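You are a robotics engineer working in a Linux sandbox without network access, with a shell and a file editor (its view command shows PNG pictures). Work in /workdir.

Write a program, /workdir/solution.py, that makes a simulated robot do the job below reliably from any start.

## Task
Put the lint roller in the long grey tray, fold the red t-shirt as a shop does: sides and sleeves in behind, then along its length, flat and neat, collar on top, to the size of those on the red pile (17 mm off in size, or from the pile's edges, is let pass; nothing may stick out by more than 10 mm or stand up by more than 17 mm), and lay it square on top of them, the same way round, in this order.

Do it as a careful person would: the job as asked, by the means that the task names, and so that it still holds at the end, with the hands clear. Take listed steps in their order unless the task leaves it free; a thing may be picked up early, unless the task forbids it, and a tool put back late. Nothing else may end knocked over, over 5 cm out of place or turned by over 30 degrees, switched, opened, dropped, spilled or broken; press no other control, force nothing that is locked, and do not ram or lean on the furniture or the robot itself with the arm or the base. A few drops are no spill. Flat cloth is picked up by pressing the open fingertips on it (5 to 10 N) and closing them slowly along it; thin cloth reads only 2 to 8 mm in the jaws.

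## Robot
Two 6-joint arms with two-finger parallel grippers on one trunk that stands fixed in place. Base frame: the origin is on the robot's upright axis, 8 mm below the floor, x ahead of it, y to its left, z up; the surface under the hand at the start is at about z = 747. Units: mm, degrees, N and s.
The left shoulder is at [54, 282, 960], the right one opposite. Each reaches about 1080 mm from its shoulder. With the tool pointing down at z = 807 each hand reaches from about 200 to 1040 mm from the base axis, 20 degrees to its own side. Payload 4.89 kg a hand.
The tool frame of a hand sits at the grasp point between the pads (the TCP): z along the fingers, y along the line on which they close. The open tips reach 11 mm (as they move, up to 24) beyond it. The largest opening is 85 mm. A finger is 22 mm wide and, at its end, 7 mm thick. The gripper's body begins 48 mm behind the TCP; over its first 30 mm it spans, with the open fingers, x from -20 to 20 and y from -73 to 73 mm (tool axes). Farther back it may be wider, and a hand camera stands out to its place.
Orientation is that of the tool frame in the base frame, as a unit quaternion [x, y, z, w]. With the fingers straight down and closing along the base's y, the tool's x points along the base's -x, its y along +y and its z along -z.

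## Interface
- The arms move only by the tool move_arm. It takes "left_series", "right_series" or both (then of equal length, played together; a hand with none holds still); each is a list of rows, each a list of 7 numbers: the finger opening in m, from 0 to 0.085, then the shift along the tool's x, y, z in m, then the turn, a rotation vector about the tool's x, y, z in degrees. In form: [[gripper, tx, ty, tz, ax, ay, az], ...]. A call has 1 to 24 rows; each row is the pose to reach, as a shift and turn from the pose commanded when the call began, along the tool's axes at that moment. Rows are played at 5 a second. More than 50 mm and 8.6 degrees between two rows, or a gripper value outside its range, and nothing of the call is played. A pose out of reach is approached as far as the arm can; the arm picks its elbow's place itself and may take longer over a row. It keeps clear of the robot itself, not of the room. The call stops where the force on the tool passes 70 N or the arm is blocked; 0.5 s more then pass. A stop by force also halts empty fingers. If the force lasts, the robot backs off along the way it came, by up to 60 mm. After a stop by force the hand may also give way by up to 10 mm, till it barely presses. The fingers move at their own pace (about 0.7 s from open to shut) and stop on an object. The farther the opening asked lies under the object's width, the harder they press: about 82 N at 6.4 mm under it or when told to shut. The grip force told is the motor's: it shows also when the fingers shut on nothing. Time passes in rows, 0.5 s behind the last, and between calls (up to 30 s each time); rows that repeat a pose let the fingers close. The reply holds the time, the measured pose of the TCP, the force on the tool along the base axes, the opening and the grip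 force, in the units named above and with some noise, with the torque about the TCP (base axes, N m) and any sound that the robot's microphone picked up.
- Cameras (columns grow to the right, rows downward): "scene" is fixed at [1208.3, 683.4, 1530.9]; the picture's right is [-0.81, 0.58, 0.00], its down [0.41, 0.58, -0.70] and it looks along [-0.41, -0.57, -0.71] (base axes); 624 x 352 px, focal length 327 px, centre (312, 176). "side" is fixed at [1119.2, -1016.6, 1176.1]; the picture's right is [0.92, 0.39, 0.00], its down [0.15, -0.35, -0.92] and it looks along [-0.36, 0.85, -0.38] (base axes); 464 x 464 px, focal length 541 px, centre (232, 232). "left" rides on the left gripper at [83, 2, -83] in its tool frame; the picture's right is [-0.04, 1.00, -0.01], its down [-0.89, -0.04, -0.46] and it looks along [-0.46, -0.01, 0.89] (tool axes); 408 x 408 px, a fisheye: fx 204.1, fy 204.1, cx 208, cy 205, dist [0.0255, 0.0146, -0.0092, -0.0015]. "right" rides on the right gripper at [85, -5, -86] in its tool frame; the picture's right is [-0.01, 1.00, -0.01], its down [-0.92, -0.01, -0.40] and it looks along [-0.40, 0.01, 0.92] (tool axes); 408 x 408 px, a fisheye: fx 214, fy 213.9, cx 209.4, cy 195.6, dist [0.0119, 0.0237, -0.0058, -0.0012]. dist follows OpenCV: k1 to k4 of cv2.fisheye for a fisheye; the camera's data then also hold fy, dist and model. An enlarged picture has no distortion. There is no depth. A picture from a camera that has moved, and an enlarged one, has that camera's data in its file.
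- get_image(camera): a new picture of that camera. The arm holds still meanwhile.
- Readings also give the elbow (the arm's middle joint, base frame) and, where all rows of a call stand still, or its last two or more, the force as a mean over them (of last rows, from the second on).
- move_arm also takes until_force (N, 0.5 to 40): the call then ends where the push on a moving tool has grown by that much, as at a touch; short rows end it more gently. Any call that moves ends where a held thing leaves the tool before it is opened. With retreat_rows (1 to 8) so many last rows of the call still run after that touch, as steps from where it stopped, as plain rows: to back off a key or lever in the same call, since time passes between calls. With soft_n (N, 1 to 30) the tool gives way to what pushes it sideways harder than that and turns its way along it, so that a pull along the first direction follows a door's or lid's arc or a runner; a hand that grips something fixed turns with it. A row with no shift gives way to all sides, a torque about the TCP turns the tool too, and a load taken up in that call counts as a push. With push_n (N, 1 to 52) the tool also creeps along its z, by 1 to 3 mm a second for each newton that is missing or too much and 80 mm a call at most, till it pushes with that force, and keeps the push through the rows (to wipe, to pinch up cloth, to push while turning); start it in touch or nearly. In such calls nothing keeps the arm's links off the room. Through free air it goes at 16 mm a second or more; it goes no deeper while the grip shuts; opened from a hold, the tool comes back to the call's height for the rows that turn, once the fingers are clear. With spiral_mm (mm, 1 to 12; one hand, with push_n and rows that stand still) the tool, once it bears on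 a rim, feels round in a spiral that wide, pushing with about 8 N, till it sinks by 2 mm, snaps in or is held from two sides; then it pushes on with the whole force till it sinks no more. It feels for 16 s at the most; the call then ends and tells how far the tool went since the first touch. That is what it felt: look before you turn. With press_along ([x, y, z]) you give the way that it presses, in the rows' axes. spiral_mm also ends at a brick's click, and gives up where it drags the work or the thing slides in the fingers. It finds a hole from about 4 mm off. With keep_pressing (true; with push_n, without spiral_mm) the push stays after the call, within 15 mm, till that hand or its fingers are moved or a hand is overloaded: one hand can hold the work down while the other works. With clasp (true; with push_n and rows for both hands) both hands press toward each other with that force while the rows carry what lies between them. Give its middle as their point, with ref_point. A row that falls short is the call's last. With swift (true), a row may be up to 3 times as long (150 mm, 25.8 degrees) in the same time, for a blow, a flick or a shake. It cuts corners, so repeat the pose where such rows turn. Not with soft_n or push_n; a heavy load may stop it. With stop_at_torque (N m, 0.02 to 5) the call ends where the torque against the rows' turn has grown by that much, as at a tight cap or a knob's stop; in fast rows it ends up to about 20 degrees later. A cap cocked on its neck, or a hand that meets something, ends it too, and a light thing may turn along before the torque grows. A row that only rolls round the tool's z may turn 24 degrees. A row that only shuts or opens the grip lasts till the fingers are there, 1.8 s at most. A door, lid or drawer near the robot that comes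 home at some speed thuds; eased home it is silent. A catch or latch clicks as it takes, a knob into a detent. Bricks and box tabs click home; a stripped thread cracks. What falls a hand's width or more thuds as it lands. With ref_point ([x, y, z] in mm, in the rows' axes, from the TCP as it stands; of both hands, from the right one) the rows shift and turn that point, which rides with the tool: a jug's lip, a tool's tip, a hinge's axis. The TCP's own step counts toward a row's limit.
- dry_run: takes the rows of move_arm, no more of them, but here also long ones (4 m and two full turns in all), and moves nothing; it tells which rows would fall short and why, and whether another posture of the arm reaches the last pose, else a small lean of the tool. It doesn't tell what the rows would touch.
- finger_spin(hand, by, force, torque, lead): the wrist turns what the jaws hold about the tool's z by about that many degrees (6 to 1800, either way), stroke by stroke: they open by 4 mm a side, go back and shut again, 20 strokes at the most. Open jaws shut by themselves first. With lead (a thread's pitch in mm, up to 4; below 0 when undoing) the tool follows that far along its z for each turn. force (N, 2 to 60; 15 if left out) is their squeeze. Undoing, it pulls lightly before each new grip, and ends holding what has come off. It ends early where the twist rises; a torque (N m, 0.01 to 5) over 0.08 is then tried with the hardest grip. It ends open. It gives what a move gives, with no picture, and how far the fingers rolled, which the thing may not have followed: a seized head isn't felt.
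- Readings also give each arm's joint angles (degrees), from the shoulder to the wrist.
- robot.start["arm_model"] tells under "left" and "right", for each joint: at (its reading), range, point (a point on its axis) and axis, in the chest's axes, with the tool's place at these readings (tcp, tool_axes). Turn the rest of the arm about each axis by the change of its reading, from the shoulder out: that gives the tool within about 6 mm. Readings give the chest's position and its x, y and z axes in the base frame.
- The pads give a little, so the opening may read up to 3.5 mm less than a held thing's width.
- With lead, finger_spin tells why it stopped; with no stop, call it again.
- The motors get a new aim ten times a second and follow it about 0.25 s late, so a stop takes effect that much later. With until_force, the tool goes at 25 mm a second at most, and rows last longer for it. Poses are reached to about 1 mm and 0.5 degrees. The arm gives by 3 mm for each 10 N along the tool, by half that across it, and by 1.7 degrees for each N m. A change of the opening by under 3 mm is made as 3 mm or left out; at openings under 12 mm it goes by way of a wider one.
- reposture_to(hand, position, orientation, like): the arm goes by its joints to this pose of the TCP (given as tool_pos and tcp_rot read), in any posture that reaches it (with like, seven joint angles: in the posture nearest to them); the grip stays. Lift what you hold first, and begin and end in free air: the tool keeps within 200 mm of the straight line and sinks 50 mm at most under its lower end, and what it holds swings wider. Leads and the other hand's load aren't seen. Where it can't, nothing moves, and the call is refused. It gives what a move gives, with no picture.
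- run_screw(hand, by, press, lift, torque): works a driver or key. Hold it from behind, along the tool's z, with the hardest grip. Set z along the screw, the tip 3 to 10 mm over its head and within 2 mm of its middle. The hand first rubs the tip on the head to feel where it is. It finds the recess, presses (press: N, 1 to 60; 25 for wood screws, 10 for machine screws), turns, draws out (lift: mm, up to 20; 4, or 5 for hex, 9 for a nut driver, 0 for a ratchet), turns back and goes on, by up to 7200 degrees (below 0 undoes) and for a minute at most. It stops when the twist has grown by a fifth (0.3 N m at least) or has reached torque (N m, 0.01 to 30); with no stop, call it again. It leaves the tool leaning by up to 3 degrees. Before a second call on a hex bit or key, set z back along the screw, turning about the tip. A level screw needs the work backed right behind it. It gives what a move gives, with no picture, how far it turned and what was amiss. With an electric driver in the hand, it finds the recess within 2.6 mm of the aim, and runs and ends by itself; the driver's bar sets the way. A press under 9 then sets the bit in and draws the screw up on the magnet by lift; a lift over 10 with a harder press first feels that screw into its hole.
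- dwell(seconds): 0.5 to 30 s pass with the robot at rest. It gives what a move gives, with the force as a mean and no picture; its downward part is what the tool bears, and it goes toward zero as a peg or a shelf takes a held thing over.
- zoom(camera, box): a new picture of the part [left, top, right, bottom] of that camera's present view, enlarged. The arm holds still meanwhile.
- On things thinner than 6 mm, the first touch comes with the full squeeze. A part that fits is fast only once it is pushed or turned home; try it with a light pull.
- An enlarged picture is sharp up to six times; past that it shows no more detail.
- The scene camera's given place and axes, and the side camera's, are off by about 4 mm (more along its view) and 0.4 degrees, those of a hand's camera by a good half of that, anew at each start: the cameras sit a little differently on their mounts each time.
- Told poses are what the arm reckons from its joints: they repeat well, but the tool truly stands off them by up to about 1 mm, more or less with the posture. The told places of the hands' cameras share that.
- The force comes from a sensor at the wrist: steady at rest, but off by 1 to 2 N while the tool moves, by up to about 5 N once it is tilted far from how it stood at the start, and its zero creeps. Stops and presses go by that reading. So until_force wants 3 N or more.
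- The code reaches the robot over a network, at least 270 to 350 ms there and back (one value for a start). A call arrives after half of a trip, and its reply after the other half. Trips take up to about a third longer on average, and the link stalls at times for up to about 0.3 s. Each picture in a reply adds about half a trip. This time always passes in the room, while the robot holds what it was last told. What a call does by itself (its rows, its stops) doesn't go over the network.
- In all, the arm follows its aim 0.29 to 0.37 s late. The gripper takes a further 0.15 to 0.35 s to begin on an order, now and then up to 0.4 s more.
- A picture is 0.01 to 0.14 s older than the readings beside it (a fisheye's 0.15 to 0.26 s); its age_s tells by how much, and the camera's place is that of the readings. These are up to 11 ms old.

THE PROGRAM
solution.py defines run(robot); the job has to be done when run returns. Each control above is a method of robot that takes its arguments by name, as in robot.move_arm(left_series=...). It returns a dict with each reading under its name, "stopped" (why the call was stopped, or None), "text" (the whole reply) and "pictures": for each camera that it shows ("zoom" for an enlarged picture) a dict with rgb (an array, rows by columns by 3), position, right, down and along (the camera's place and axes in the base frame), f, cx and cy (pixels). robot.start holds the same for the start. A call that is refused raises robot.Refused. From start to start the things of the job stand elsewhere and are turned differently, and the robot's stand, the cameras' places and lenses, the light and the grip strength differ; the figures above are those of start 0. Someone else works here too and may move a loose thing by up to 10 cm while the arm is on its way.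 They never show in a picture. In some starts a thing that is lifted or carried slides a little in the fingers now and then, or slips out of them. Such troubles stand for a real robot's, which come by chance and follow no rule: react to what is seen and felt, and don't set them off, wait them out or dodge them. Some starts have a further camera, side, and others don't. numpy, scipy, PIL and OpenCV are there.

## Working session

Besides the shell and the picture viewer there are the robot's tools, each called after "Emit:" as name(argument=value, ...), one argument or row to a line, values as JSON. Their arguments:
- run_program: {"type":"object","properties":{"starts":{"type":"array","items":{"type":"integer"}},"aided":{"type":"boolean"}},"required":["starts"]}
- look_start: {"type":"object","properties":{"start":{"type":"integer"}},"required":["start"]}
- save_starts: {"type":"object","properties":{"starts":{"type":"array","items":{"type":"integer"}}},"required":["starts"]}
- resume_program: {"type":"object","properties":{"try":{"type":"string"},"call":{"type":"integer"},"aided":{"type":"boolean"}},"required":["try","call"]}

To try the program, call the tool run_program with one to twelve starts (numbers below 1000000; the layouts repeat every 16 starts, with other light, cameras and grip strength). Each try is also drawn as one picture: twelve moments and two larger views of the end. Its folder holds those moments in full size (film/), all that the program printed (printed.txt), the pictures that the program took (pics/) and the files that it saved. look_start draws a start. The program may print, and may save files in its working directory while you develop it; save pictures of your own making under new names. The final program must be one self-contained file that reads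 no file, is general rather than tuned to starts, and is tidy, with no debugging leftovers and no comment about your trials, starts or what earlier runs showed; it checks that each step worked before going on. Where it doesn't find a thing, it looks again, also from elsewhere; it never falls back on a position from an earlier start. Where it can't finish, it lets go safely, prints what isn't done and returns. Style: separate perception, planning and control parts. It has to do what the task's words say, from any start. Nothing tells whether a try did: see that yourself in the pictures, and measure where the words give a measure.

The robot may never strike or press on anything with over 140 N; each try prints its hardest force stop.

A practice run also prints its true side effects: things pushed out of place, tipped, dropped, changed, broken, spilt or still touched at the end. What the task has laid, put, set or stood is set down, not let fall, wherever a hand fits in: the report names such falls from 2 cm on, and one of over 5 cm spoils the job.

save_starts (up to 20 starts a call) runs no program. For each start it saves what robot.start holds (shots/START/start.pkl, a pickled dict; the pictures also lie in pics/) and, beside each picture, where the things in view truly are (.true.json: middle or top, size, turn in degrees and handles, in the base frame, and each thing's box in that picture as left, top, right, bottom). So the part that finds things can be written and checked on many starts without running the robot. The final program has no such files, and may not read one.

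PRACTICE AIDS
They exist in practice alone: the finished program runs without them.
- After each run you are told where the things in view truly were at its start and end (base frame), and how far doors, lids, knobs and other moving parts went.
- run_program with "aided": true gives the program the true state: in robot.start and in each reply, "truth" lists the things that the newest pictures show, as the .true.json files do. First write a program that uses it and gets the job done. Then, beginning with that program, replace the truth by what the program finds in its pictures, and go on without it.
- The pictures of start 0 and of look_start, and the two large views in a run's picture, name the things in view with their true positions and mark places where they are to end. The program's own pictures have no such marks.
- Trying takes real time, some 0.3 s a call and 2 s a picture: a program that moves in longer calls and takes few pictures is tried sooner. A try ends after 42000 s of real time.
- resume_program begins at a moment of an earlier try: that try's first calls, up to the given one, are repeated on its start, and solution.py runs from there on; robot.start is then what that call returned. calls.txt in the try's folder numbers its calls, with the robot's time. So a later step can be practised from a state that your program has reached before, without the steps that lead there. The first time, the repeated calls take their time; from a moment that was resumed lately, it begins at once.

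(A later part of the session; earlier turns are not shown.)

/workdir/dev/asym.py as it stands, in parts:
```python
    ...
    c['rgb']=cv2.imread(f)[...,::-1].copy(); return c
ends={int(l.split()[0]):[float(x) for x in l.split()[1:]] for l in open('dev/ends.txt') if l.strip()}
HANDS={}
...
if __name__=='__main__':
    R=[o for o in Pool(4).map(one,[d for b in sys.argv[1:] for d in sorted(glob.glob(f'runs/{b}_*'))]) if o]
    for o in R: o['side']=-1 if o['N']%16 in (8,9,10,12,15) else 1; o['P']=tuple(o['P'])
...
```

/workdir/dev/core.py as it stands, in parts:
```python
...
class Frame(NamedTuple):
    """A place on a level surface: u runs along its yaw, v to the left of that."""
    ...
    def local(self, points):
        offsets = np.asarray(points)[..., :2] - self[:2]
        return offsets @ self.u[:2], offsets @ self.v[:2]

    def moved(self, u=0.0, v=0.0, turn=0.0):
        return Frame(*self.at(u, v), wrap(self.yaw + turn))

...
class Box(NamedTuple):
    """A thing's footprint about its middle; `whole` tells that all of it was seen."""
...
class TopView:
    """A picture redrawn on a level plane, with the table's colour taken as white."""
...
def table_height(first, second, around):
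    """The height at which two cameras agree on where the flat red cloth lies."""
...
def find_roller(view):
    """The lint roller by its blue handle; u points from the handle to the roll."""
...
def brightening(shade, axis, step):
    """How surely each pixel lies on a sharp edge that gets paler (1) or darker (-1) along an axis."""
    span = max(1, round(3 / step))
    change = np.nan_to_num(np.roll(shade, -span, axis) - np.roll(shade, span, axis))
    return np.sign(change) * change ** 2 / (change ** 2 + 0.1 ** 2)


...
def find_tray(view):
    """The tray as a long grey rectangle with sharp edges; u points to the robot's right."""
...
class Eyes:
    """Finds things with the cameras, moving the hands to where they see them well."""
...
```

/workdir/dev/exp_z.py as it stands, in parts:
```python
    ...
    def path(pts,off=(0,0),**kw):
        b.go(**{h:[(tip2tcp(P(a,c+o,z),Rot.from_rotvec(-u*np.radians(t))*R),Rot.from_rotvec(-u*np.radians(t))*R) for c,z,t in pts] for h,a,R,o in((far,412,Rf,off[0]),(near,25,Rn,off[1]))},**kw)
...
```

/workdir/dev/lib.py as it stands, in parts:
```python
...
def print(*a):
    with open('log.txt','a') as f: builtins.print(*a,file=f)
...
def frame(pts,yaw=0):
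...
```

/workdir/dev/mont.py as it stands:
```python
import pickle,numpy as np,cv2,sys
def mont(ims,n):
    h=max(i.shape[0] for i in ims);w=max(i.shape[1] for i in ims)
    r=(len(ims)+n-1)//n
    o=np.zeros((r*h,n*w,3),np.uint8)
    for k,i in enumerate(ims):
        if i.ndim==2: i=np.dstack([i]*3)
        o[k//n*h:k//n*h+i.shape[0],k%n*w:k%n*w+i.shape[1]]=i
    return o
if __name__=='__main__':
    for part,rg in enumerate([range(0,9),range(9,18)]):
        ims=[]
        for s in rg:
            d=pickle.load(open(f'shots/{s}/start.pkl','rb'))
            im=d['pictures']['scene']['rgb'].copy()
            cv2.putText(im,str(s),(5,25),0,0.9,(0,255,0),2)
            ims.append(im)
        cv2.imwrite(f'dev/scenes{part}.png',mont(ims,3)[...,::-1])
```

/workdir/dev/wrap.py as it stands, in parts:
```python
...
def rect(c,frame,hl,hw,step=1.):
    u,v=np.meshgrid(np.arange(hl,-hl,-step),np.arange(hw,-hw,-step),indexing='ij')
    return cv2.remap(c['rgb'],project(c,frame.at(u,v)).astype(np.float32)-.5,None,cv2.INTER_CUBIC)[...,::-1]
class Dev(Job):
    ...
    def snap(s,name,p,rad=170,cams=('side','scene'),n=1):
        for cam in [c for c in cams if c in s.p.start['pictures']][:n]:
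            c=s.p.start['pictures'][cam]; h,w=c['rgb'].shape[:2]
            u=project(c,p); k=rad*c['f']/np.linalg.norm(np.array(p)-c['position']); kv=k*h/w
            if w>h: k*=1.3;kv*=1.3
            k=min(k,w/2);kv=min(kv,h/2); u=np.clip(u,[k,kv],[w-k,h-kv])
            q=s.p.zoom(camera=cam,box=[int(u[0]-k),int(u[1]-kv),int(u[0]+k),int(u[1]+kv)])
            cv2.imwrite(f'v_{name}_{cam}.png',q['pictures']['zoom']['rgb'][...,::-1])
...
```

```bash
cd /workdir; for d in runs/032_*; do echo "$d calls=$(wc -l < $d/calls.txt) last=$(tail -n1 $d/calls.txt) pics=$(ls $d/pics/*.png | wc -l) :: $(cat $d/printed.txt | tr '\n' ' ' | cut -c1-200)"; cmp $d/solution.py solution.py; done; for n in 435 437 445; do echo == $n; ls runs/032_start$n/pics/*.png | xargs -n1 basename | tr '\n' ' '; echo; done
python - <<'E'
import sys,glob,cv2,numpy as np
sys.path.insert(0,'/workdir/dev')
rows=[]
for n in (435,437,445):
    fs=sorted(glob.glob(f'/workdir/runs/032_start{n}/pics/*.png'))
    ims=[]
    for f in fs[3:19]:
        im=cv2.resize(cv2.imread(f),(240,240)); cv2.putText(im,f'{n} '+f.split('/')[-1][:-4],(2,14),0,.5,(0,0,255),1); ims.append(im)
    while len(ims)<16: ims.append(np.zeros((240,240,3),np.uint8))
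    rows+= [np.hstack(ims[:8]),np.hstack(ims[8:])]
cv2.imwrite('/workdir/dev/slow_032.png',np.vstack(rows))
E
```

```text
runs/032_start432 calls=95 last=95 232.8 s move_arm pics=29 :: Done: the lint roller is in the tray and the folded shirt is on the pile. 
runs/032_start433 calls=101 last=101 235.1 s move_arm pics=33 :: Done: the lint roller is in the tray and the folded shirt is on the pile. 
runs/032_start434 calls=95 last=95 227.7 s move_arm pics=28 :: Done: the lint roller is in the tray and the folded shirt is on the pile. 
runs/032_start435 calls=109 last=109 273.6 s move_arm pics=27 :: Done: the lint roller is in the tray and the folded shirt is on the pile. 
runs/032_start436 calls=98 last=98 229.1 s move_arm pics=30 :: Done: the lint roller is in the tray and the folded shirt is on the pile. 
runs/032_start437 calls=101 last=101 254.7 s move_arm pics=31 :: Done: the lint roller is in the tray and the folded shirt is on the pile. 
runs/032_start438 calls=94 last=94 224.1 s move_arm pics=28 :: Done: the lint roller is in the tray and the folded shirt is on the pile. 
runs/032_start439 calls=95 last=95 220.3 s move_arm pics=28 :: Done: the lint roller is in the tray and the folded shirt is on the pile. 
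runs/032_start442 calls=96 last=96 224.5 s move_arm pics=28 :: Done: the lint roller is in the tray and the folded shirt is on the pile. 
runs/032_start444 calls=97 last=97 225.7 s move_arm pics=30 :: Done: the lint roller is in the tray and the folded shirt is on the pile. 
runs/032_start445 calls=128 last=128 285.3 s move_arm pics=41 :: Done: the lint roller is in the tray and the folded shirt is on the pile. 
runs/032_start446 calls=99 last=99 229.2 s move_arm pics=31 :: Done: the lint roller is in the tray and the folded shirt is on the pile. 
== 435
000_left.png 000_right.png 000_scene.png 000_side.png 002_left.png 003_right.png 006_left.png 009_right.png 012_left.png 014_left.png 029_left.png 032_right.png 042_right.png 052_right.png 055_left.png 074_right.png 076_right.png 078_right.png 079_zoom.png 084_left.png 102_left.png 113_right.png 115_zoom.png 117_right.png 118_zoom.png 137_right.png 138_zoom.png 
== 437
000_left.png 000_right.png 000_scene.png 000_side.png 002_left.png 003_right.png 006_right.png 009_right.png 010_zoom.png 013_left.png 014_zoom.png 017_right.png 028_right.png 038_right.png 039_zoom.png 041_left.png 043_zoom.png 062_right.png 065_right.png 066_zoom.png 068_right.png 070_zoom.png 075_right.png 092_left.png 093_zoom.png 104_right.png 105_zoom.png 108_right.png 109_zoom.png 128_right.png 129_zoom.png 
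== 445
000_left.png 000_right.png 000_scene.png 000_side.png 002_left.png 003_right.png 006_left.png 009_right.png 010_zoom.png 013_left.png 014_zoom.png 016_left.png 029_right.png 030_zoom.png 032_left.png 034_zoom.png 036_left.png 037_zoom.png 039_left.png 052_right.png 053_zoom.png 056_left.png 057_zoom.png 059_left.png 074_left.png 075_zoom.png 078_right.png 095_right.png 096_zoom.png 098_right.png 099_zoom.png 101_right.png 102_zoom.png 108_left.png 124_left.png 136_right.png 137_zoom.png 139_right.png 140_zoom.png 159_right.png 160_zoom.png 
```

View /workdir/dev/slow_032.png

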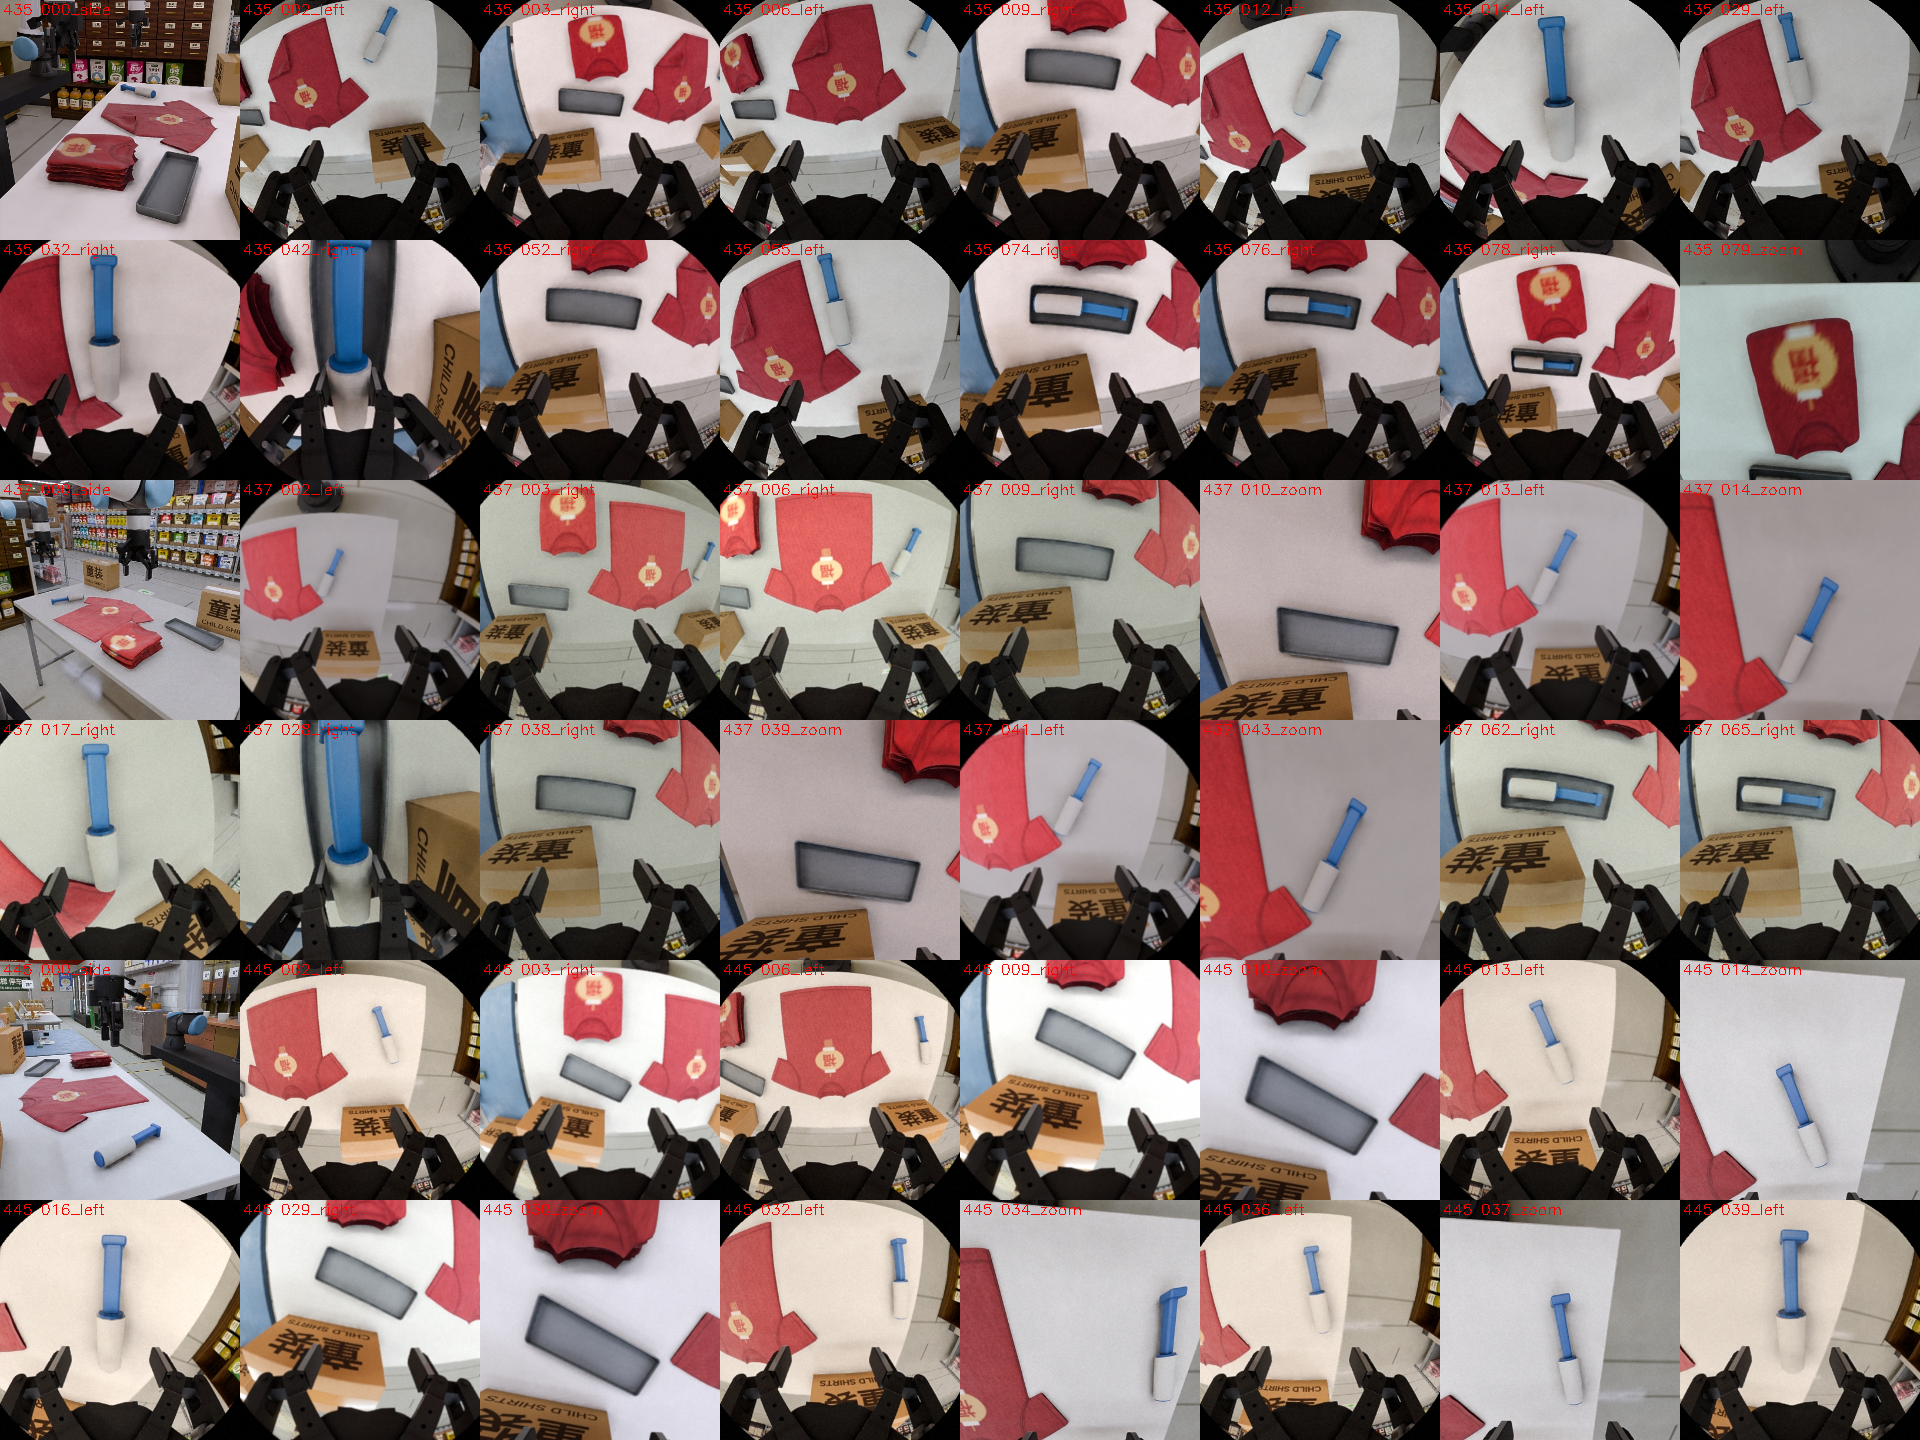

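View /workdir/runs/032_start432/film.png

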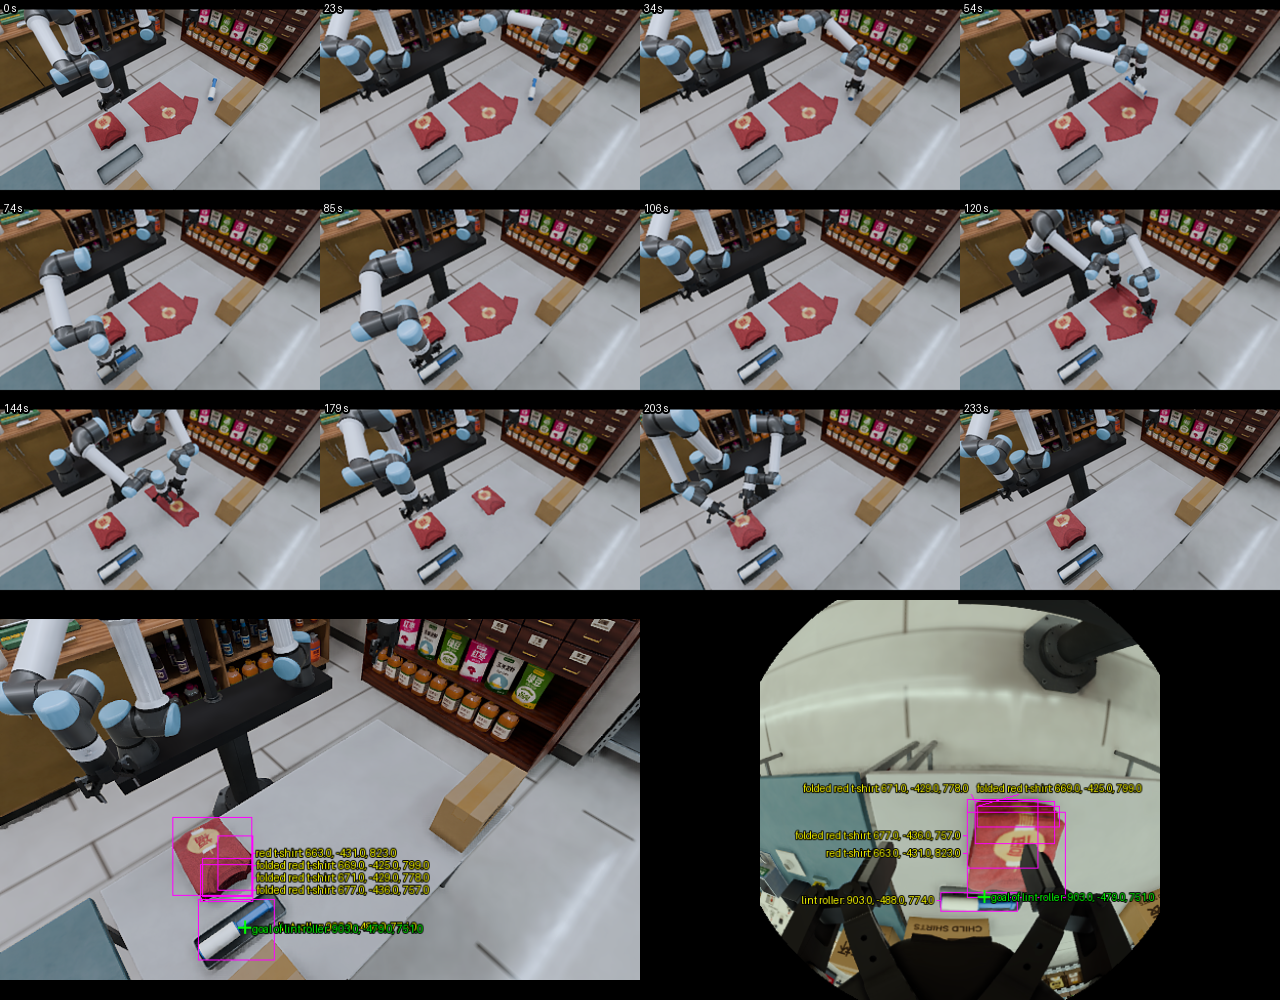

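```bash
cd /workdir; sed -n 1,66p runs/032_start445/calls.txt | paste - - - | column -t; ls runs/032_start445/film; python - <<'E'
import sys,glob,json; sys.path.insert(0,'/workdir/dev')
from wrap import *
def load(f):
    c=json.load(open(f[:-4]+'.json')); c={k:(np.array(v) if isinstance(v,list) else v) for k,v in c.items()}
    c['rgb']=cv2.imread(f)[...,::-1].copy(); return c
T=801-52.5
ims=[]
for f in sorted(glob.glob('runs/032_start445/pics/*.png'))[9:30]:
    c=load(f)
    ro=find_roller(TopView(c,Frame(c['position'][0],c['position'][1],T+24),260,260))
    print(f.split('/')[-1], np.round(c['position']), None if ro is None else (np.round(ro.frame), round(ro.length), ro.whole))
    im=cv2.resize(cv2.imread(f),(270,270)); cv2.putText(im,f.split('/')[-1][:-4],(2,14),0,.5,(0,0,255),1); ims.append(im)
cv2.imwrite('dev/roller_445.png',np.vstack([np.hstack(ims[i:i+7]) for i in (0,7,14)]))
E
```

```text
00_0s.png
01_21s.png
02_37s.png
03_60s.png
04_78s.png
05_95s.png
06_116s.png
07_140s.png
08_167s.png
09_216s.png
10_256s.png
11_285s.png
013_left.png [ 666.  449. 1051.] (array([686., 452., 772.,  24.]), 189, np.True_)
014_zoom.png [ 666.  449. 1051.] (array([687., 453., 772.,  24.]), 202, np.True_)
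016_left.png [641. 430. 928.] (array([690., 453., 772.,  24.]), 209, np.True_)
029_right.png [ 841. -365. 1091.] None
030_zoom.png [ 841. -365. 1091.] None
032_left.png [ 664.  356. 1047.] (array([659., 530., 772.,  11.]), 201, np.True_)
034_zoom.png [ 664.  356. 1047.] (array([660., 530., 772.,  10.]), 204, np.True_)
036_left.png [ 621.  522. 1047.] (array([659., 535., 772.,  11.]), 202, np.True_)
037_zoom.png [ 621.  522. 1047.] (array([659., 535., 772.,  11.]), 205, np.True_)
039_left.png [612. 526. 922.] (array([661., 535., 772.,  10.]), 211, np.True_)
052_right.png [ 840. -365. 1092.] None
053_zoom.png [ 840. -365. 1092.] None
056_left.png [ 649.  360. 1047.] (array([651., 392., 772.,  15.]), 205, np.True_)
057_zoom.png [ 649.  360. 1047.] (array([652., 393., 772.,  15.]), 209, np.True_)
059_left.png [606. 378. 922.] (array([655., 394., 772.,  15.]), 216, np.True_)
074_left.png [ 640.  268. 1046.] (array([630., 266., 772.,   3.]), 205, np.True_)
075_zoom.png [ 640.  268. 1046.] (array([631., 267., 772.,   4.]), 209, np.True_)
078_right.png [583. 258. 925.] (array([638., 270., 772.,   4.]), 230, np.True_)
095_right.png [ 846. -390. 1052.] (array([ 874., -357.,  772., -115.]), 222, np.True_)
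096_zoom.png [ 846. -390. 1052.] (array([ 874., -357.,  772., -115.]), 222, np.True_)
098_right.png [ 840. -365. 1091.] (array([ 873., -359.,  772., -115.]), 218, np.True_)bash: column: command not found
```

View /workdir/runs/032_start445/film.png

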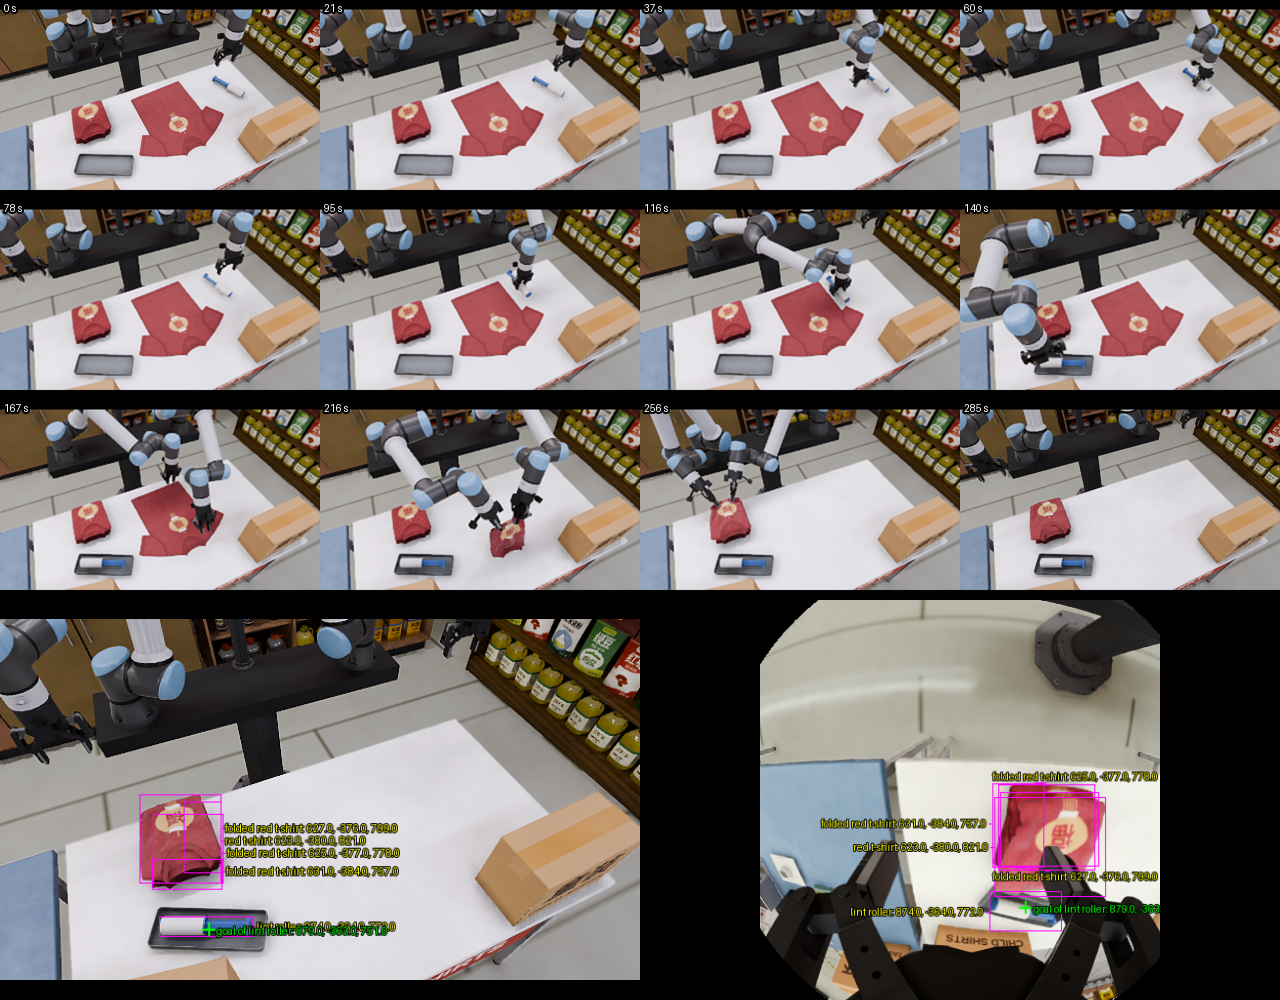

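View /workdir/dev/roller_445.png

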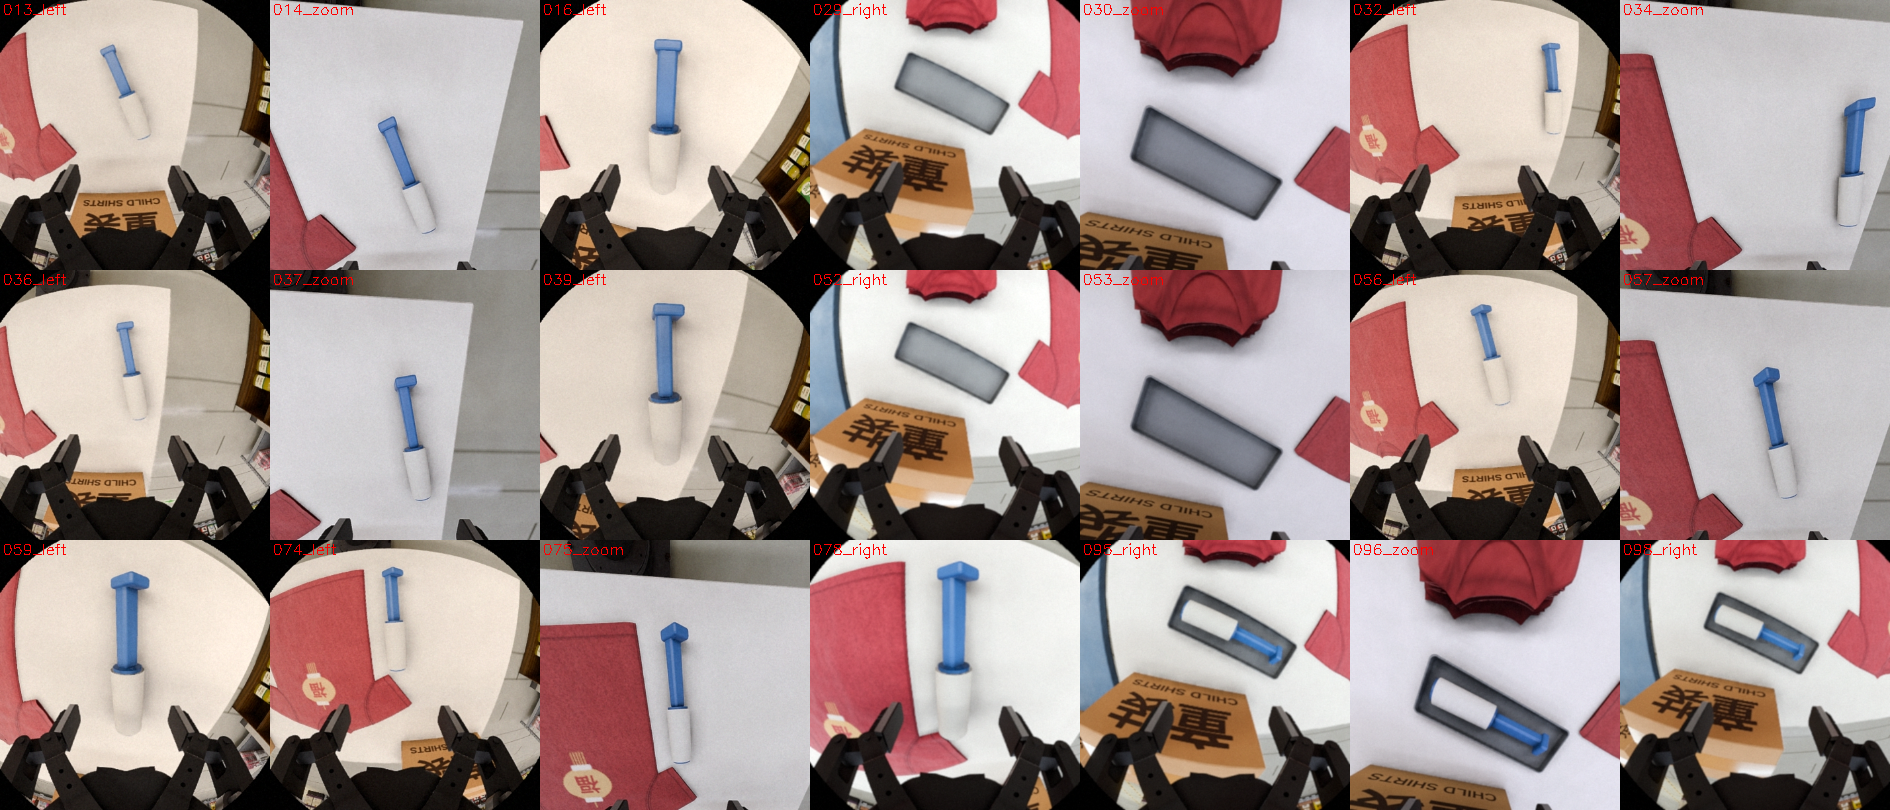

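```bash
cd /workdir && for n in 432 433 434 436 438 439 442 444 446; do echo -n "$n: "; ls runs/032_start$n/pics/*.png | xargs -n1 basename | grep -v -E '^000|zoom' | sed 's/.png//; s/_left/L/; s/_right/R/' | tr '\n' ' '; echo; done; cat dev/e.py; d=$(ls -d runs/029_* | head -1); ls $d; tail -n 8 $d/log.txt | cut -c1-400
python - <<'E'
import glob,cv2,numpy as np
ims=[]
for d in sorted(glob.glob('/workdir/runs/032_*')):
    im=cv2.imread(d+'/film.png')[620:980,0:640].copy(); cv2.putText(im,d[-3:],(4,24),0,.8,(0,0,255),2); ims.append(im)
cv2.imwrite('/workdir/dev/ends_032.png',np.vstack([np.hstack(ims[i:i+3]) for i in range(0,12,3)]))
E
```

```text
432: 002L 003R 006R 008R 013L 016L 031L 034R 045R 053R 056R 060R 066R 084L 096R 100R 121R 
433: 002L 003R 006L 009R 013L 016L 020L 035L 039R 049R 057R 061R 064R 071R 090L 103R 107R 128R 
434: 002L 003R 006R 008R 012L 015L 029L 032R 042R 051R 054R 058R 064R 083L 095R 098R 120R 
436: 002L 003R 006R 009R 013L 016L 031L 034R 045R 053R 056R 060R 066R 086L 098R 102R 124R 
438: 002L 003R 006L 009R 013L 015L 030L 033R 043R 051R 054R 058R 064L 083L 095R 098R 119R 
439: 002L 003R 006R 008R 012L 014L 028L 032R 043R 051R 054R 058R 064R 083L 095R 098R 119R 
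442: 002L 003R 006L 009R 013L 015L 029L 033R 044R 052R 055R 059R 065L 084R 097R 101R 122R 
444: 002L 003R 006L 009R 013L 016L 031L 035R 046R 054R 057R 061R 067L 086R 098R 101R 122R 
446: 002L 003R 006L 008R 012L 016L 031L 035R 046R 055R 058R 062R 068L 087L 100R 103R 125R 
"""aided batch digest: one line per start + montage (packet, final stack with the pile's true box)"""
import sys,glob,re,ast,pickle; sys.path.insert(0,'/workdir/dev')
from wrap import *
from mont import mont
ims=[]
for d in sorted(glob.glob(f'runs/{sys.argv[1]}_*')):
    o=d.split('start')[-1]; N=o; ends=[]
    for l in open(d+'/log.txt'):
        l=l.strip().replace(', ',',')
        if l.startswith('VAR'): o+=' '+l[4:]
        elif m:=re.match(r'\[\d+\] #\d+ rt\d+ (strip|folded shirt|stack) (\[.*\]) (\d+)',l): cur=m[1]; L=m[3]
        elif l.startswith('widths'):
            w=ast.literal_eval(l.split()[1]); o+=f' |{L}{[w[0],w[len(w)//2],w[-1]]}o{l.split()[-1]}'.replace(', ',',')
        elif m:=re.match(r'END own (\S+) neck (\S+) mid (\S+) top (\d+) corn (\S+)',l): o+=f' t{m[4]}'; ends=m
        elif l.startswith(('core.','note','solution.')) or 'Error' in l: o+=' !'+l[-40:]
    if ends:
        own=ast.literal_eval(ends[1]); o+=f' hem{own[0][:2]}{own[1][:2]} nk{ast.literal_eval(ends[2])[:2]} {ends[5]}'.replace(', ',',')
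    print(o)
    a=sorted(glob.glob(d+'/t*_folded.png')); f=sorted(glob.glob(d+'/c*_zoom.pkl'))
    if not(a and ends): continue
    n=[int(m[1]) for l in open(d+'/log.txt') if (m:=re.match(r'\[\d+\] #(\d+) rt\d+ stack',l))][-1]
    c,T=pickle.load(open(glob.glob(d+f'/c{n:03d}_*.pkl')[0],'rb')); t=T['folded red t-shirt']; P=Frame(*t['centre'][:2],t['foot_top_z'][1]+14,t['yaw']+90)
    im=rect(c,P,140,125).copy(); cv2.rectangle(im,(125-90,140-110),(125+90,140+110),(0,255,0),1); cv2.putText(im,N,(2,14),0,.5,(255,0,0),1)
    ims.append(np.hstack([cv2.imread(a[-1])[5:-5,20:-20],im]))
cv2.imwrite('dev/a.png',mont(ims,3))
c002_left_left.pkl
c003_right_right.pkl
c005_left_left.pkl
c007_right_right.pkl
c009_left_left.pkl
c010_left_zoom.pkl
c012_left_left.pkl
c014_left_left.pkl
c015_left_zoom.pkl
c017_left_left.pkl
c018_left_zoom.pkl
c020_left_left.pkl
c031_left_left.pkl
c032_left_zoom.pkl
c034_right_right.pkl
c042_right_right.pkl
c049_right_right.pkl
c051_left_left.pkl
c052_left_zoom.pkl
c067_right_right.pkl
c069_right_right.pkl
c071_right_right.pkl
c072_right_zoom.pkl
c076_left_left.pkl
c091_right_right.pkl
c100_right_right.pkl
c101_right_zoom.pkl
c103_right_right.pkl
c104_right_zoom.pkl
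c120_right_right.pkl
c121_right_zoom.pkl
calls.txt
film
film.png
log.txt
moves.txt
pics
printed.txt
solution.py
t01_shirt.png
t02_tray.png
t03_lint.png
t04_lint.png
t05_lint.png
t06_tray.png
t07_lint.png
t08_lint.png
t09_tray.png
t11_shirt.png
t12_strip.png
t13_folded.png
t15_stack.png
   widths [177, 171, 171, 179, 180, 182, 182, 181] out 1
   folded shirt own [[87, 24, 13], [88, -22, 9], [23, 74, 13], [34, -44, 11]] neck [106, -7, 1] mid [-9, 1, 14] top 36 corn [[97, 92], [-102, 91], [-98, -87], [106, -87]]
[240] #104 rt1190 pile [606.7, -331.7, 736.7, -1.5] 222 181 true [610.0, -330.0, 788.0] -92.0
 bite [5.7, 5.1] [-3.0, 1.3]
[288] #121 rt1550 stack [606.5, -332.1, 736.7, -3.3] 236 191
   widths [174, 178, 183, 189, 192, 197, 200, 202] out 6
   stack own [[93, 22, 72], [91, -18, 72], [30, 66, 75], [42, -29, 75]] neck [104, -12, 73] mid [-9, 1, 74] top 94 corn [[88, 98], [-101, 90], [-105, -78], [99, -92]]
   END own [[90, 17, 10], [87, -22, 10], [28, 63, 13], [38, -32, 13]] neck [101, -16, 11] mid [-12, -1, 12] top 32 corn [[87, 94], [-102, 90], [-110, -78], [93, -97]]
```

View /workdir/dev/ends_032.png

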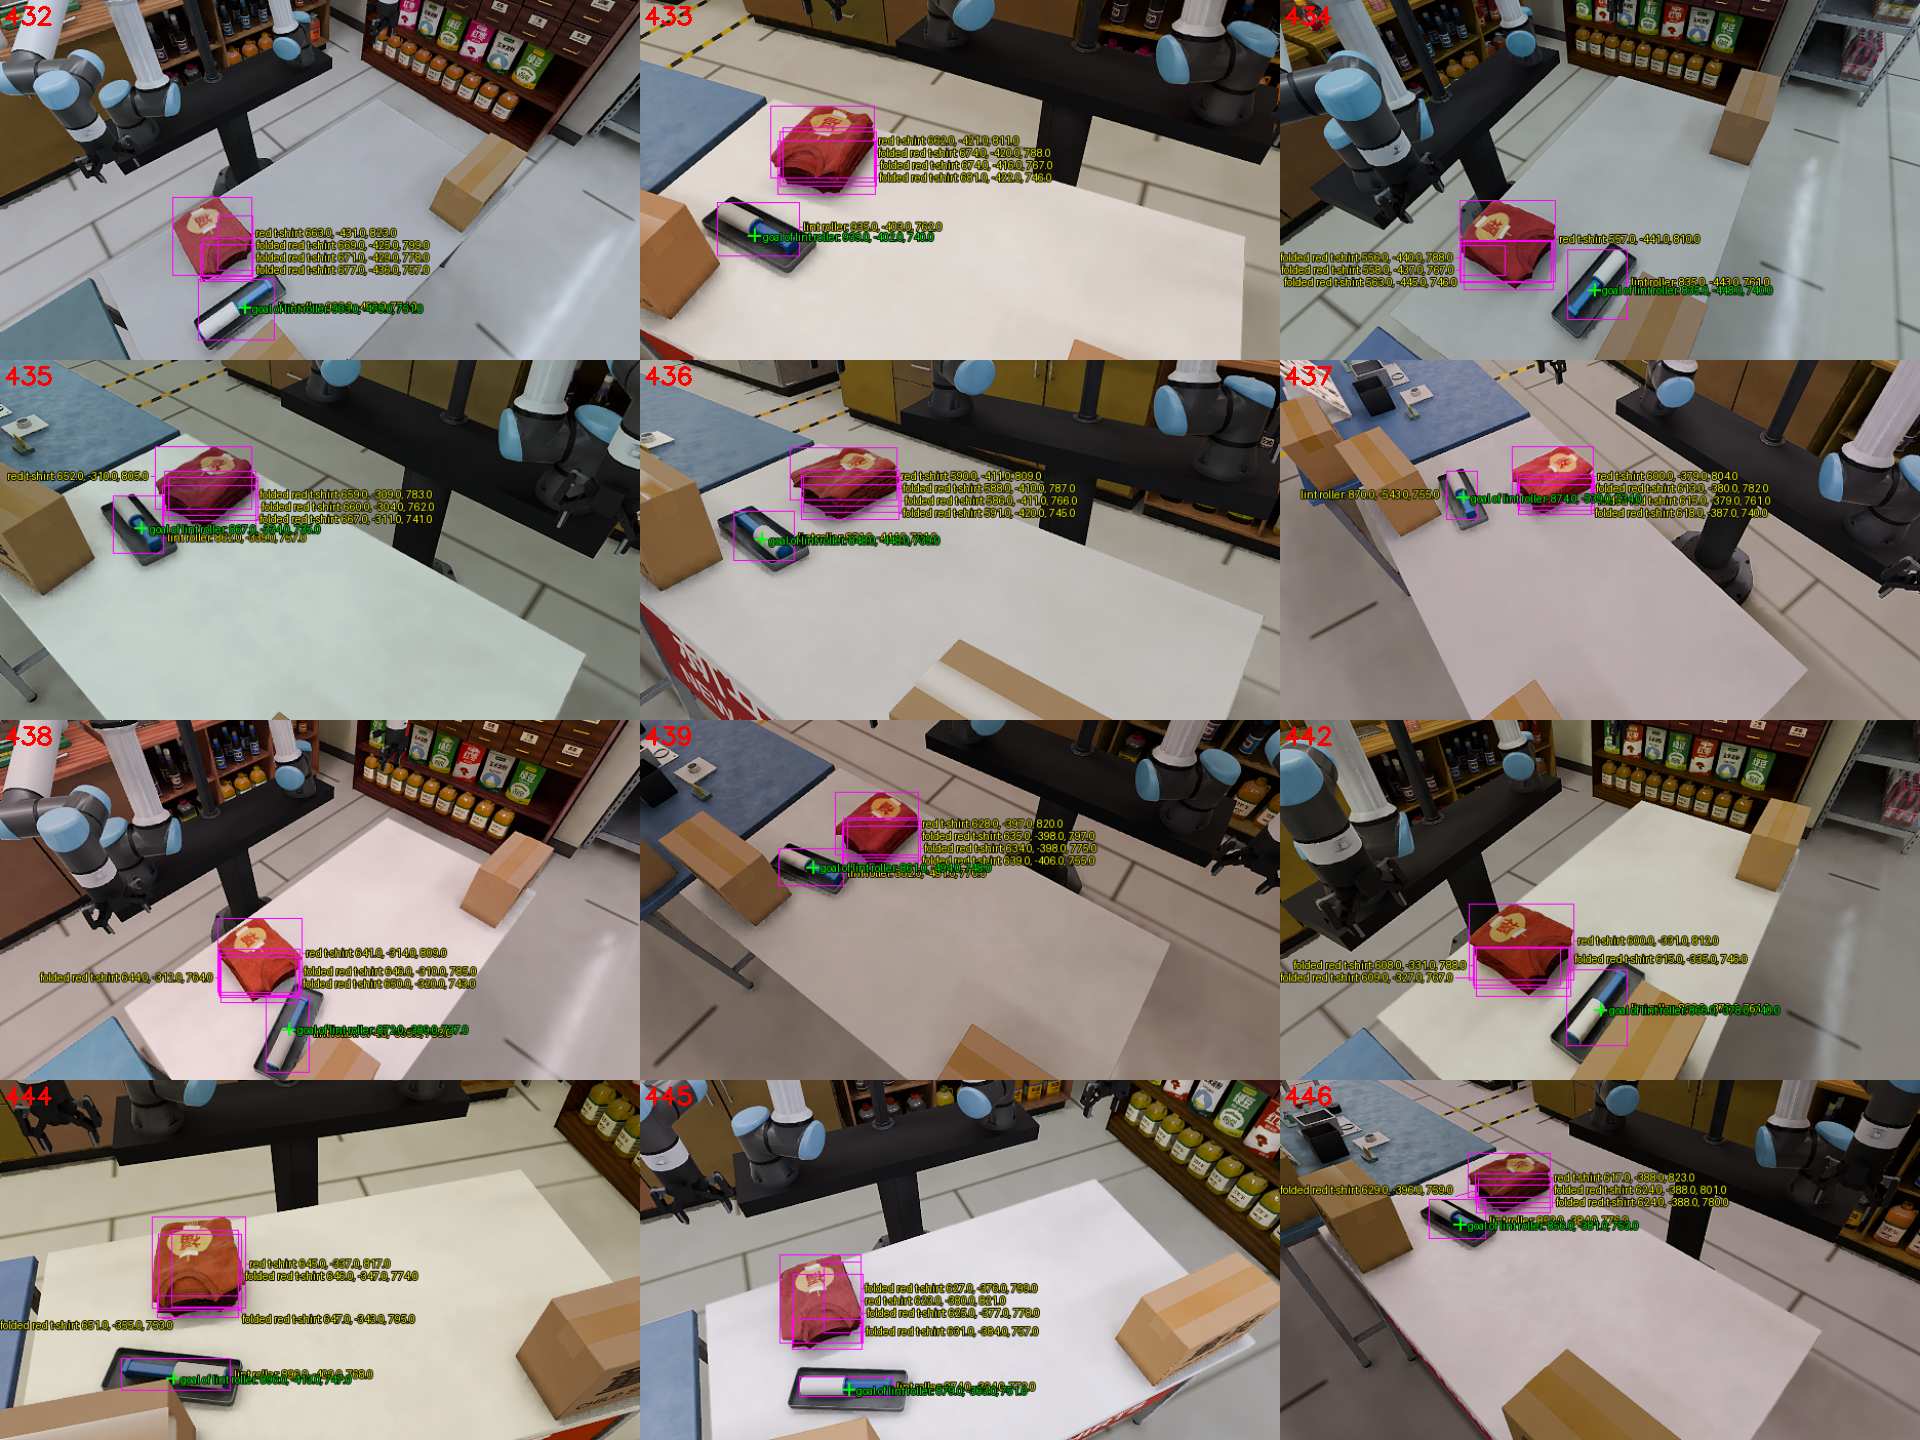

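```bash
cd /workdir && cat > dev/t_traycheck.py <<'E'
"""replays tray_lies_at on the saved pictures of unaided runs"""
import sys,glob,json,pickle,os; sys.path.insert(0,'/workdir/dev')
from wrap import *
from mont import mont
def load(f):
    c=json.load(open(f[:-4]+'.json')); c={k:(np.array(v) if isinstance(v,list) else v) for k,v in c.items()}
    c['rgb']=cv2.imread(f)[...,::-1].copy(); return c
ends={int(l.split()[0]):[float(x) for x in l.split()[1:]] for l in open('dev/ends.txt') if l.strip()}
def cases():
    if os.path.exists('dev/traycases.pkl'): return pickle.load(open('dev/traycases.pkl','rb'))
    out=[]
    for b in ('026','028','030','031','032'):
        for d in sorted(glob.glob(f'runs/{b}_*')):
            N=int(d.split('start')[-1])
            if N not in ends: continue
            T=ends[N][2]-52.5
            fs=[f for f in sorted(glob.glob(d+'/pics/*.png')) if '/000_' not in f]
            fs=[f for i,f in enumerate(fs) if not(i+1<len(fs) and 'zoom' in fs[i+1])]
            cs=[load(f) for f in fs]
            Tv=table_height(cs[0],cs[1],Eyes.WORK)
            low=[i for i,c in enumerate(cs) if c['position'][2]<T+200 and c['position'][1]<-150]
            if not low: continue
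            tr=[c for c in cs[2:low[0]] if c['position'][1]<-200 and abs(c['position'][2]-T-340)<25]
            if not tr: continue
            c=tr[-1]; z=Tv if len(tr)==1 else T
            tray=find_tray(TopView(c,Frame(c['position'][0]+26,c['position'][1],z+22),185,185))
            out.append((N,T,Tv,cs[low[0]],tuple(tray.frame),tray.length,tray.width))
    pickle.dump(out,open('dev/traycases.pkl','wb')); return out
def scores(camera,tray):
    view = TopView(camera, tray.frame.moved(-tray.length / 2), 80, 80)
    u, v = view.frame.local(view.xy)
    along, across = (brightening(view.shade, axis, view.step) for axis in (0, 1))
    end = -along[abs(u[:, 0]) < 14][:, abs(abs(v[0]) - tray.width / 2 + 13) < 6].mean(1).min()
    sides = [(side * across[abs(u[:, 0] - 35) < 22][:, abs(v[0] - side * tray.width / 2) < 11]).mean(0).max() for side in (1, -1)]
    seen=view.seen[:,abs(abs(v[0]) - tray.width / 2 + 13) < 6].all(1)
    return end,*sides,u[seen,0].min()
if __name__=='__main__':
    ims=[]
    for N,T,Tv,c,fr,L,W in cases():
        tray=Box(Frame(*fr)._replace(z=T+22),L,W); s=scores(c,tray)
        if min(s[:3])<0.55:
            print(N,'dT',round(Tv-T),L,W,np.round(s,2))
            im=rect(c,tray.frame.moved(-L/2),100,100).copy(); cv2.rectangle(im,(int(100-W/2),0),(int(100+W/2),100),(0,255,0),1); cv2.putText(im,str(N),(2,194),0,.5,(0,0,255),1); ims.append(im)
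    print(len(cases()),'cases'); cv2.imwrite('dev/traycheck.png',mont(ims,6))
E
python dev/t_traycheck.py
```

```text
355 dT 4 258.0 94.0 [0.33 0.99 0.99 8.  ]
362 dT 4 270.0 100.0 [-0.    0.81  0.93 23.  ]
363 dT 0 264.0 100.0 [-0.    0.99  0.99 12.  ]
365 dT 6 264.0 92.0 [-0.    0.99  0.88 19.  ]
387 dT 2 256.0 92.0 [0.47 0.99 0.99 2.  ]
391 dT 2 244.0 96.0 [0.38 0.99 0.99 5.  ]
392 dT 2 248.0 94.0 [0.52 0.99 0.99 1.  ]
398 dT 6 250.0 94.0 [0.28 0.99 1.   3.  ]
403 dT 6 252.0 90.0 [-0.    0.99  0.99 14.  ]
406 dT 10 250.0 94.0 [-0.    0.98  0.99 10.  ]
413 dT -4 264.0 92.0 [ 0.03  0.99  0.99 12.  ]
433 dT 6 254.0 96.0 [0.23 0.99 0.99 7.  ]
435 dT 4 254.0 92.0 [-0.    0.99  0.99  6.  ]
437 dT 2 256.0 96.0 [0.02 0.98 0.99 5.  ]
442 dT 6 264.0 100.0 [0.23 0.98 0.99 3.  ]
57 cases
```

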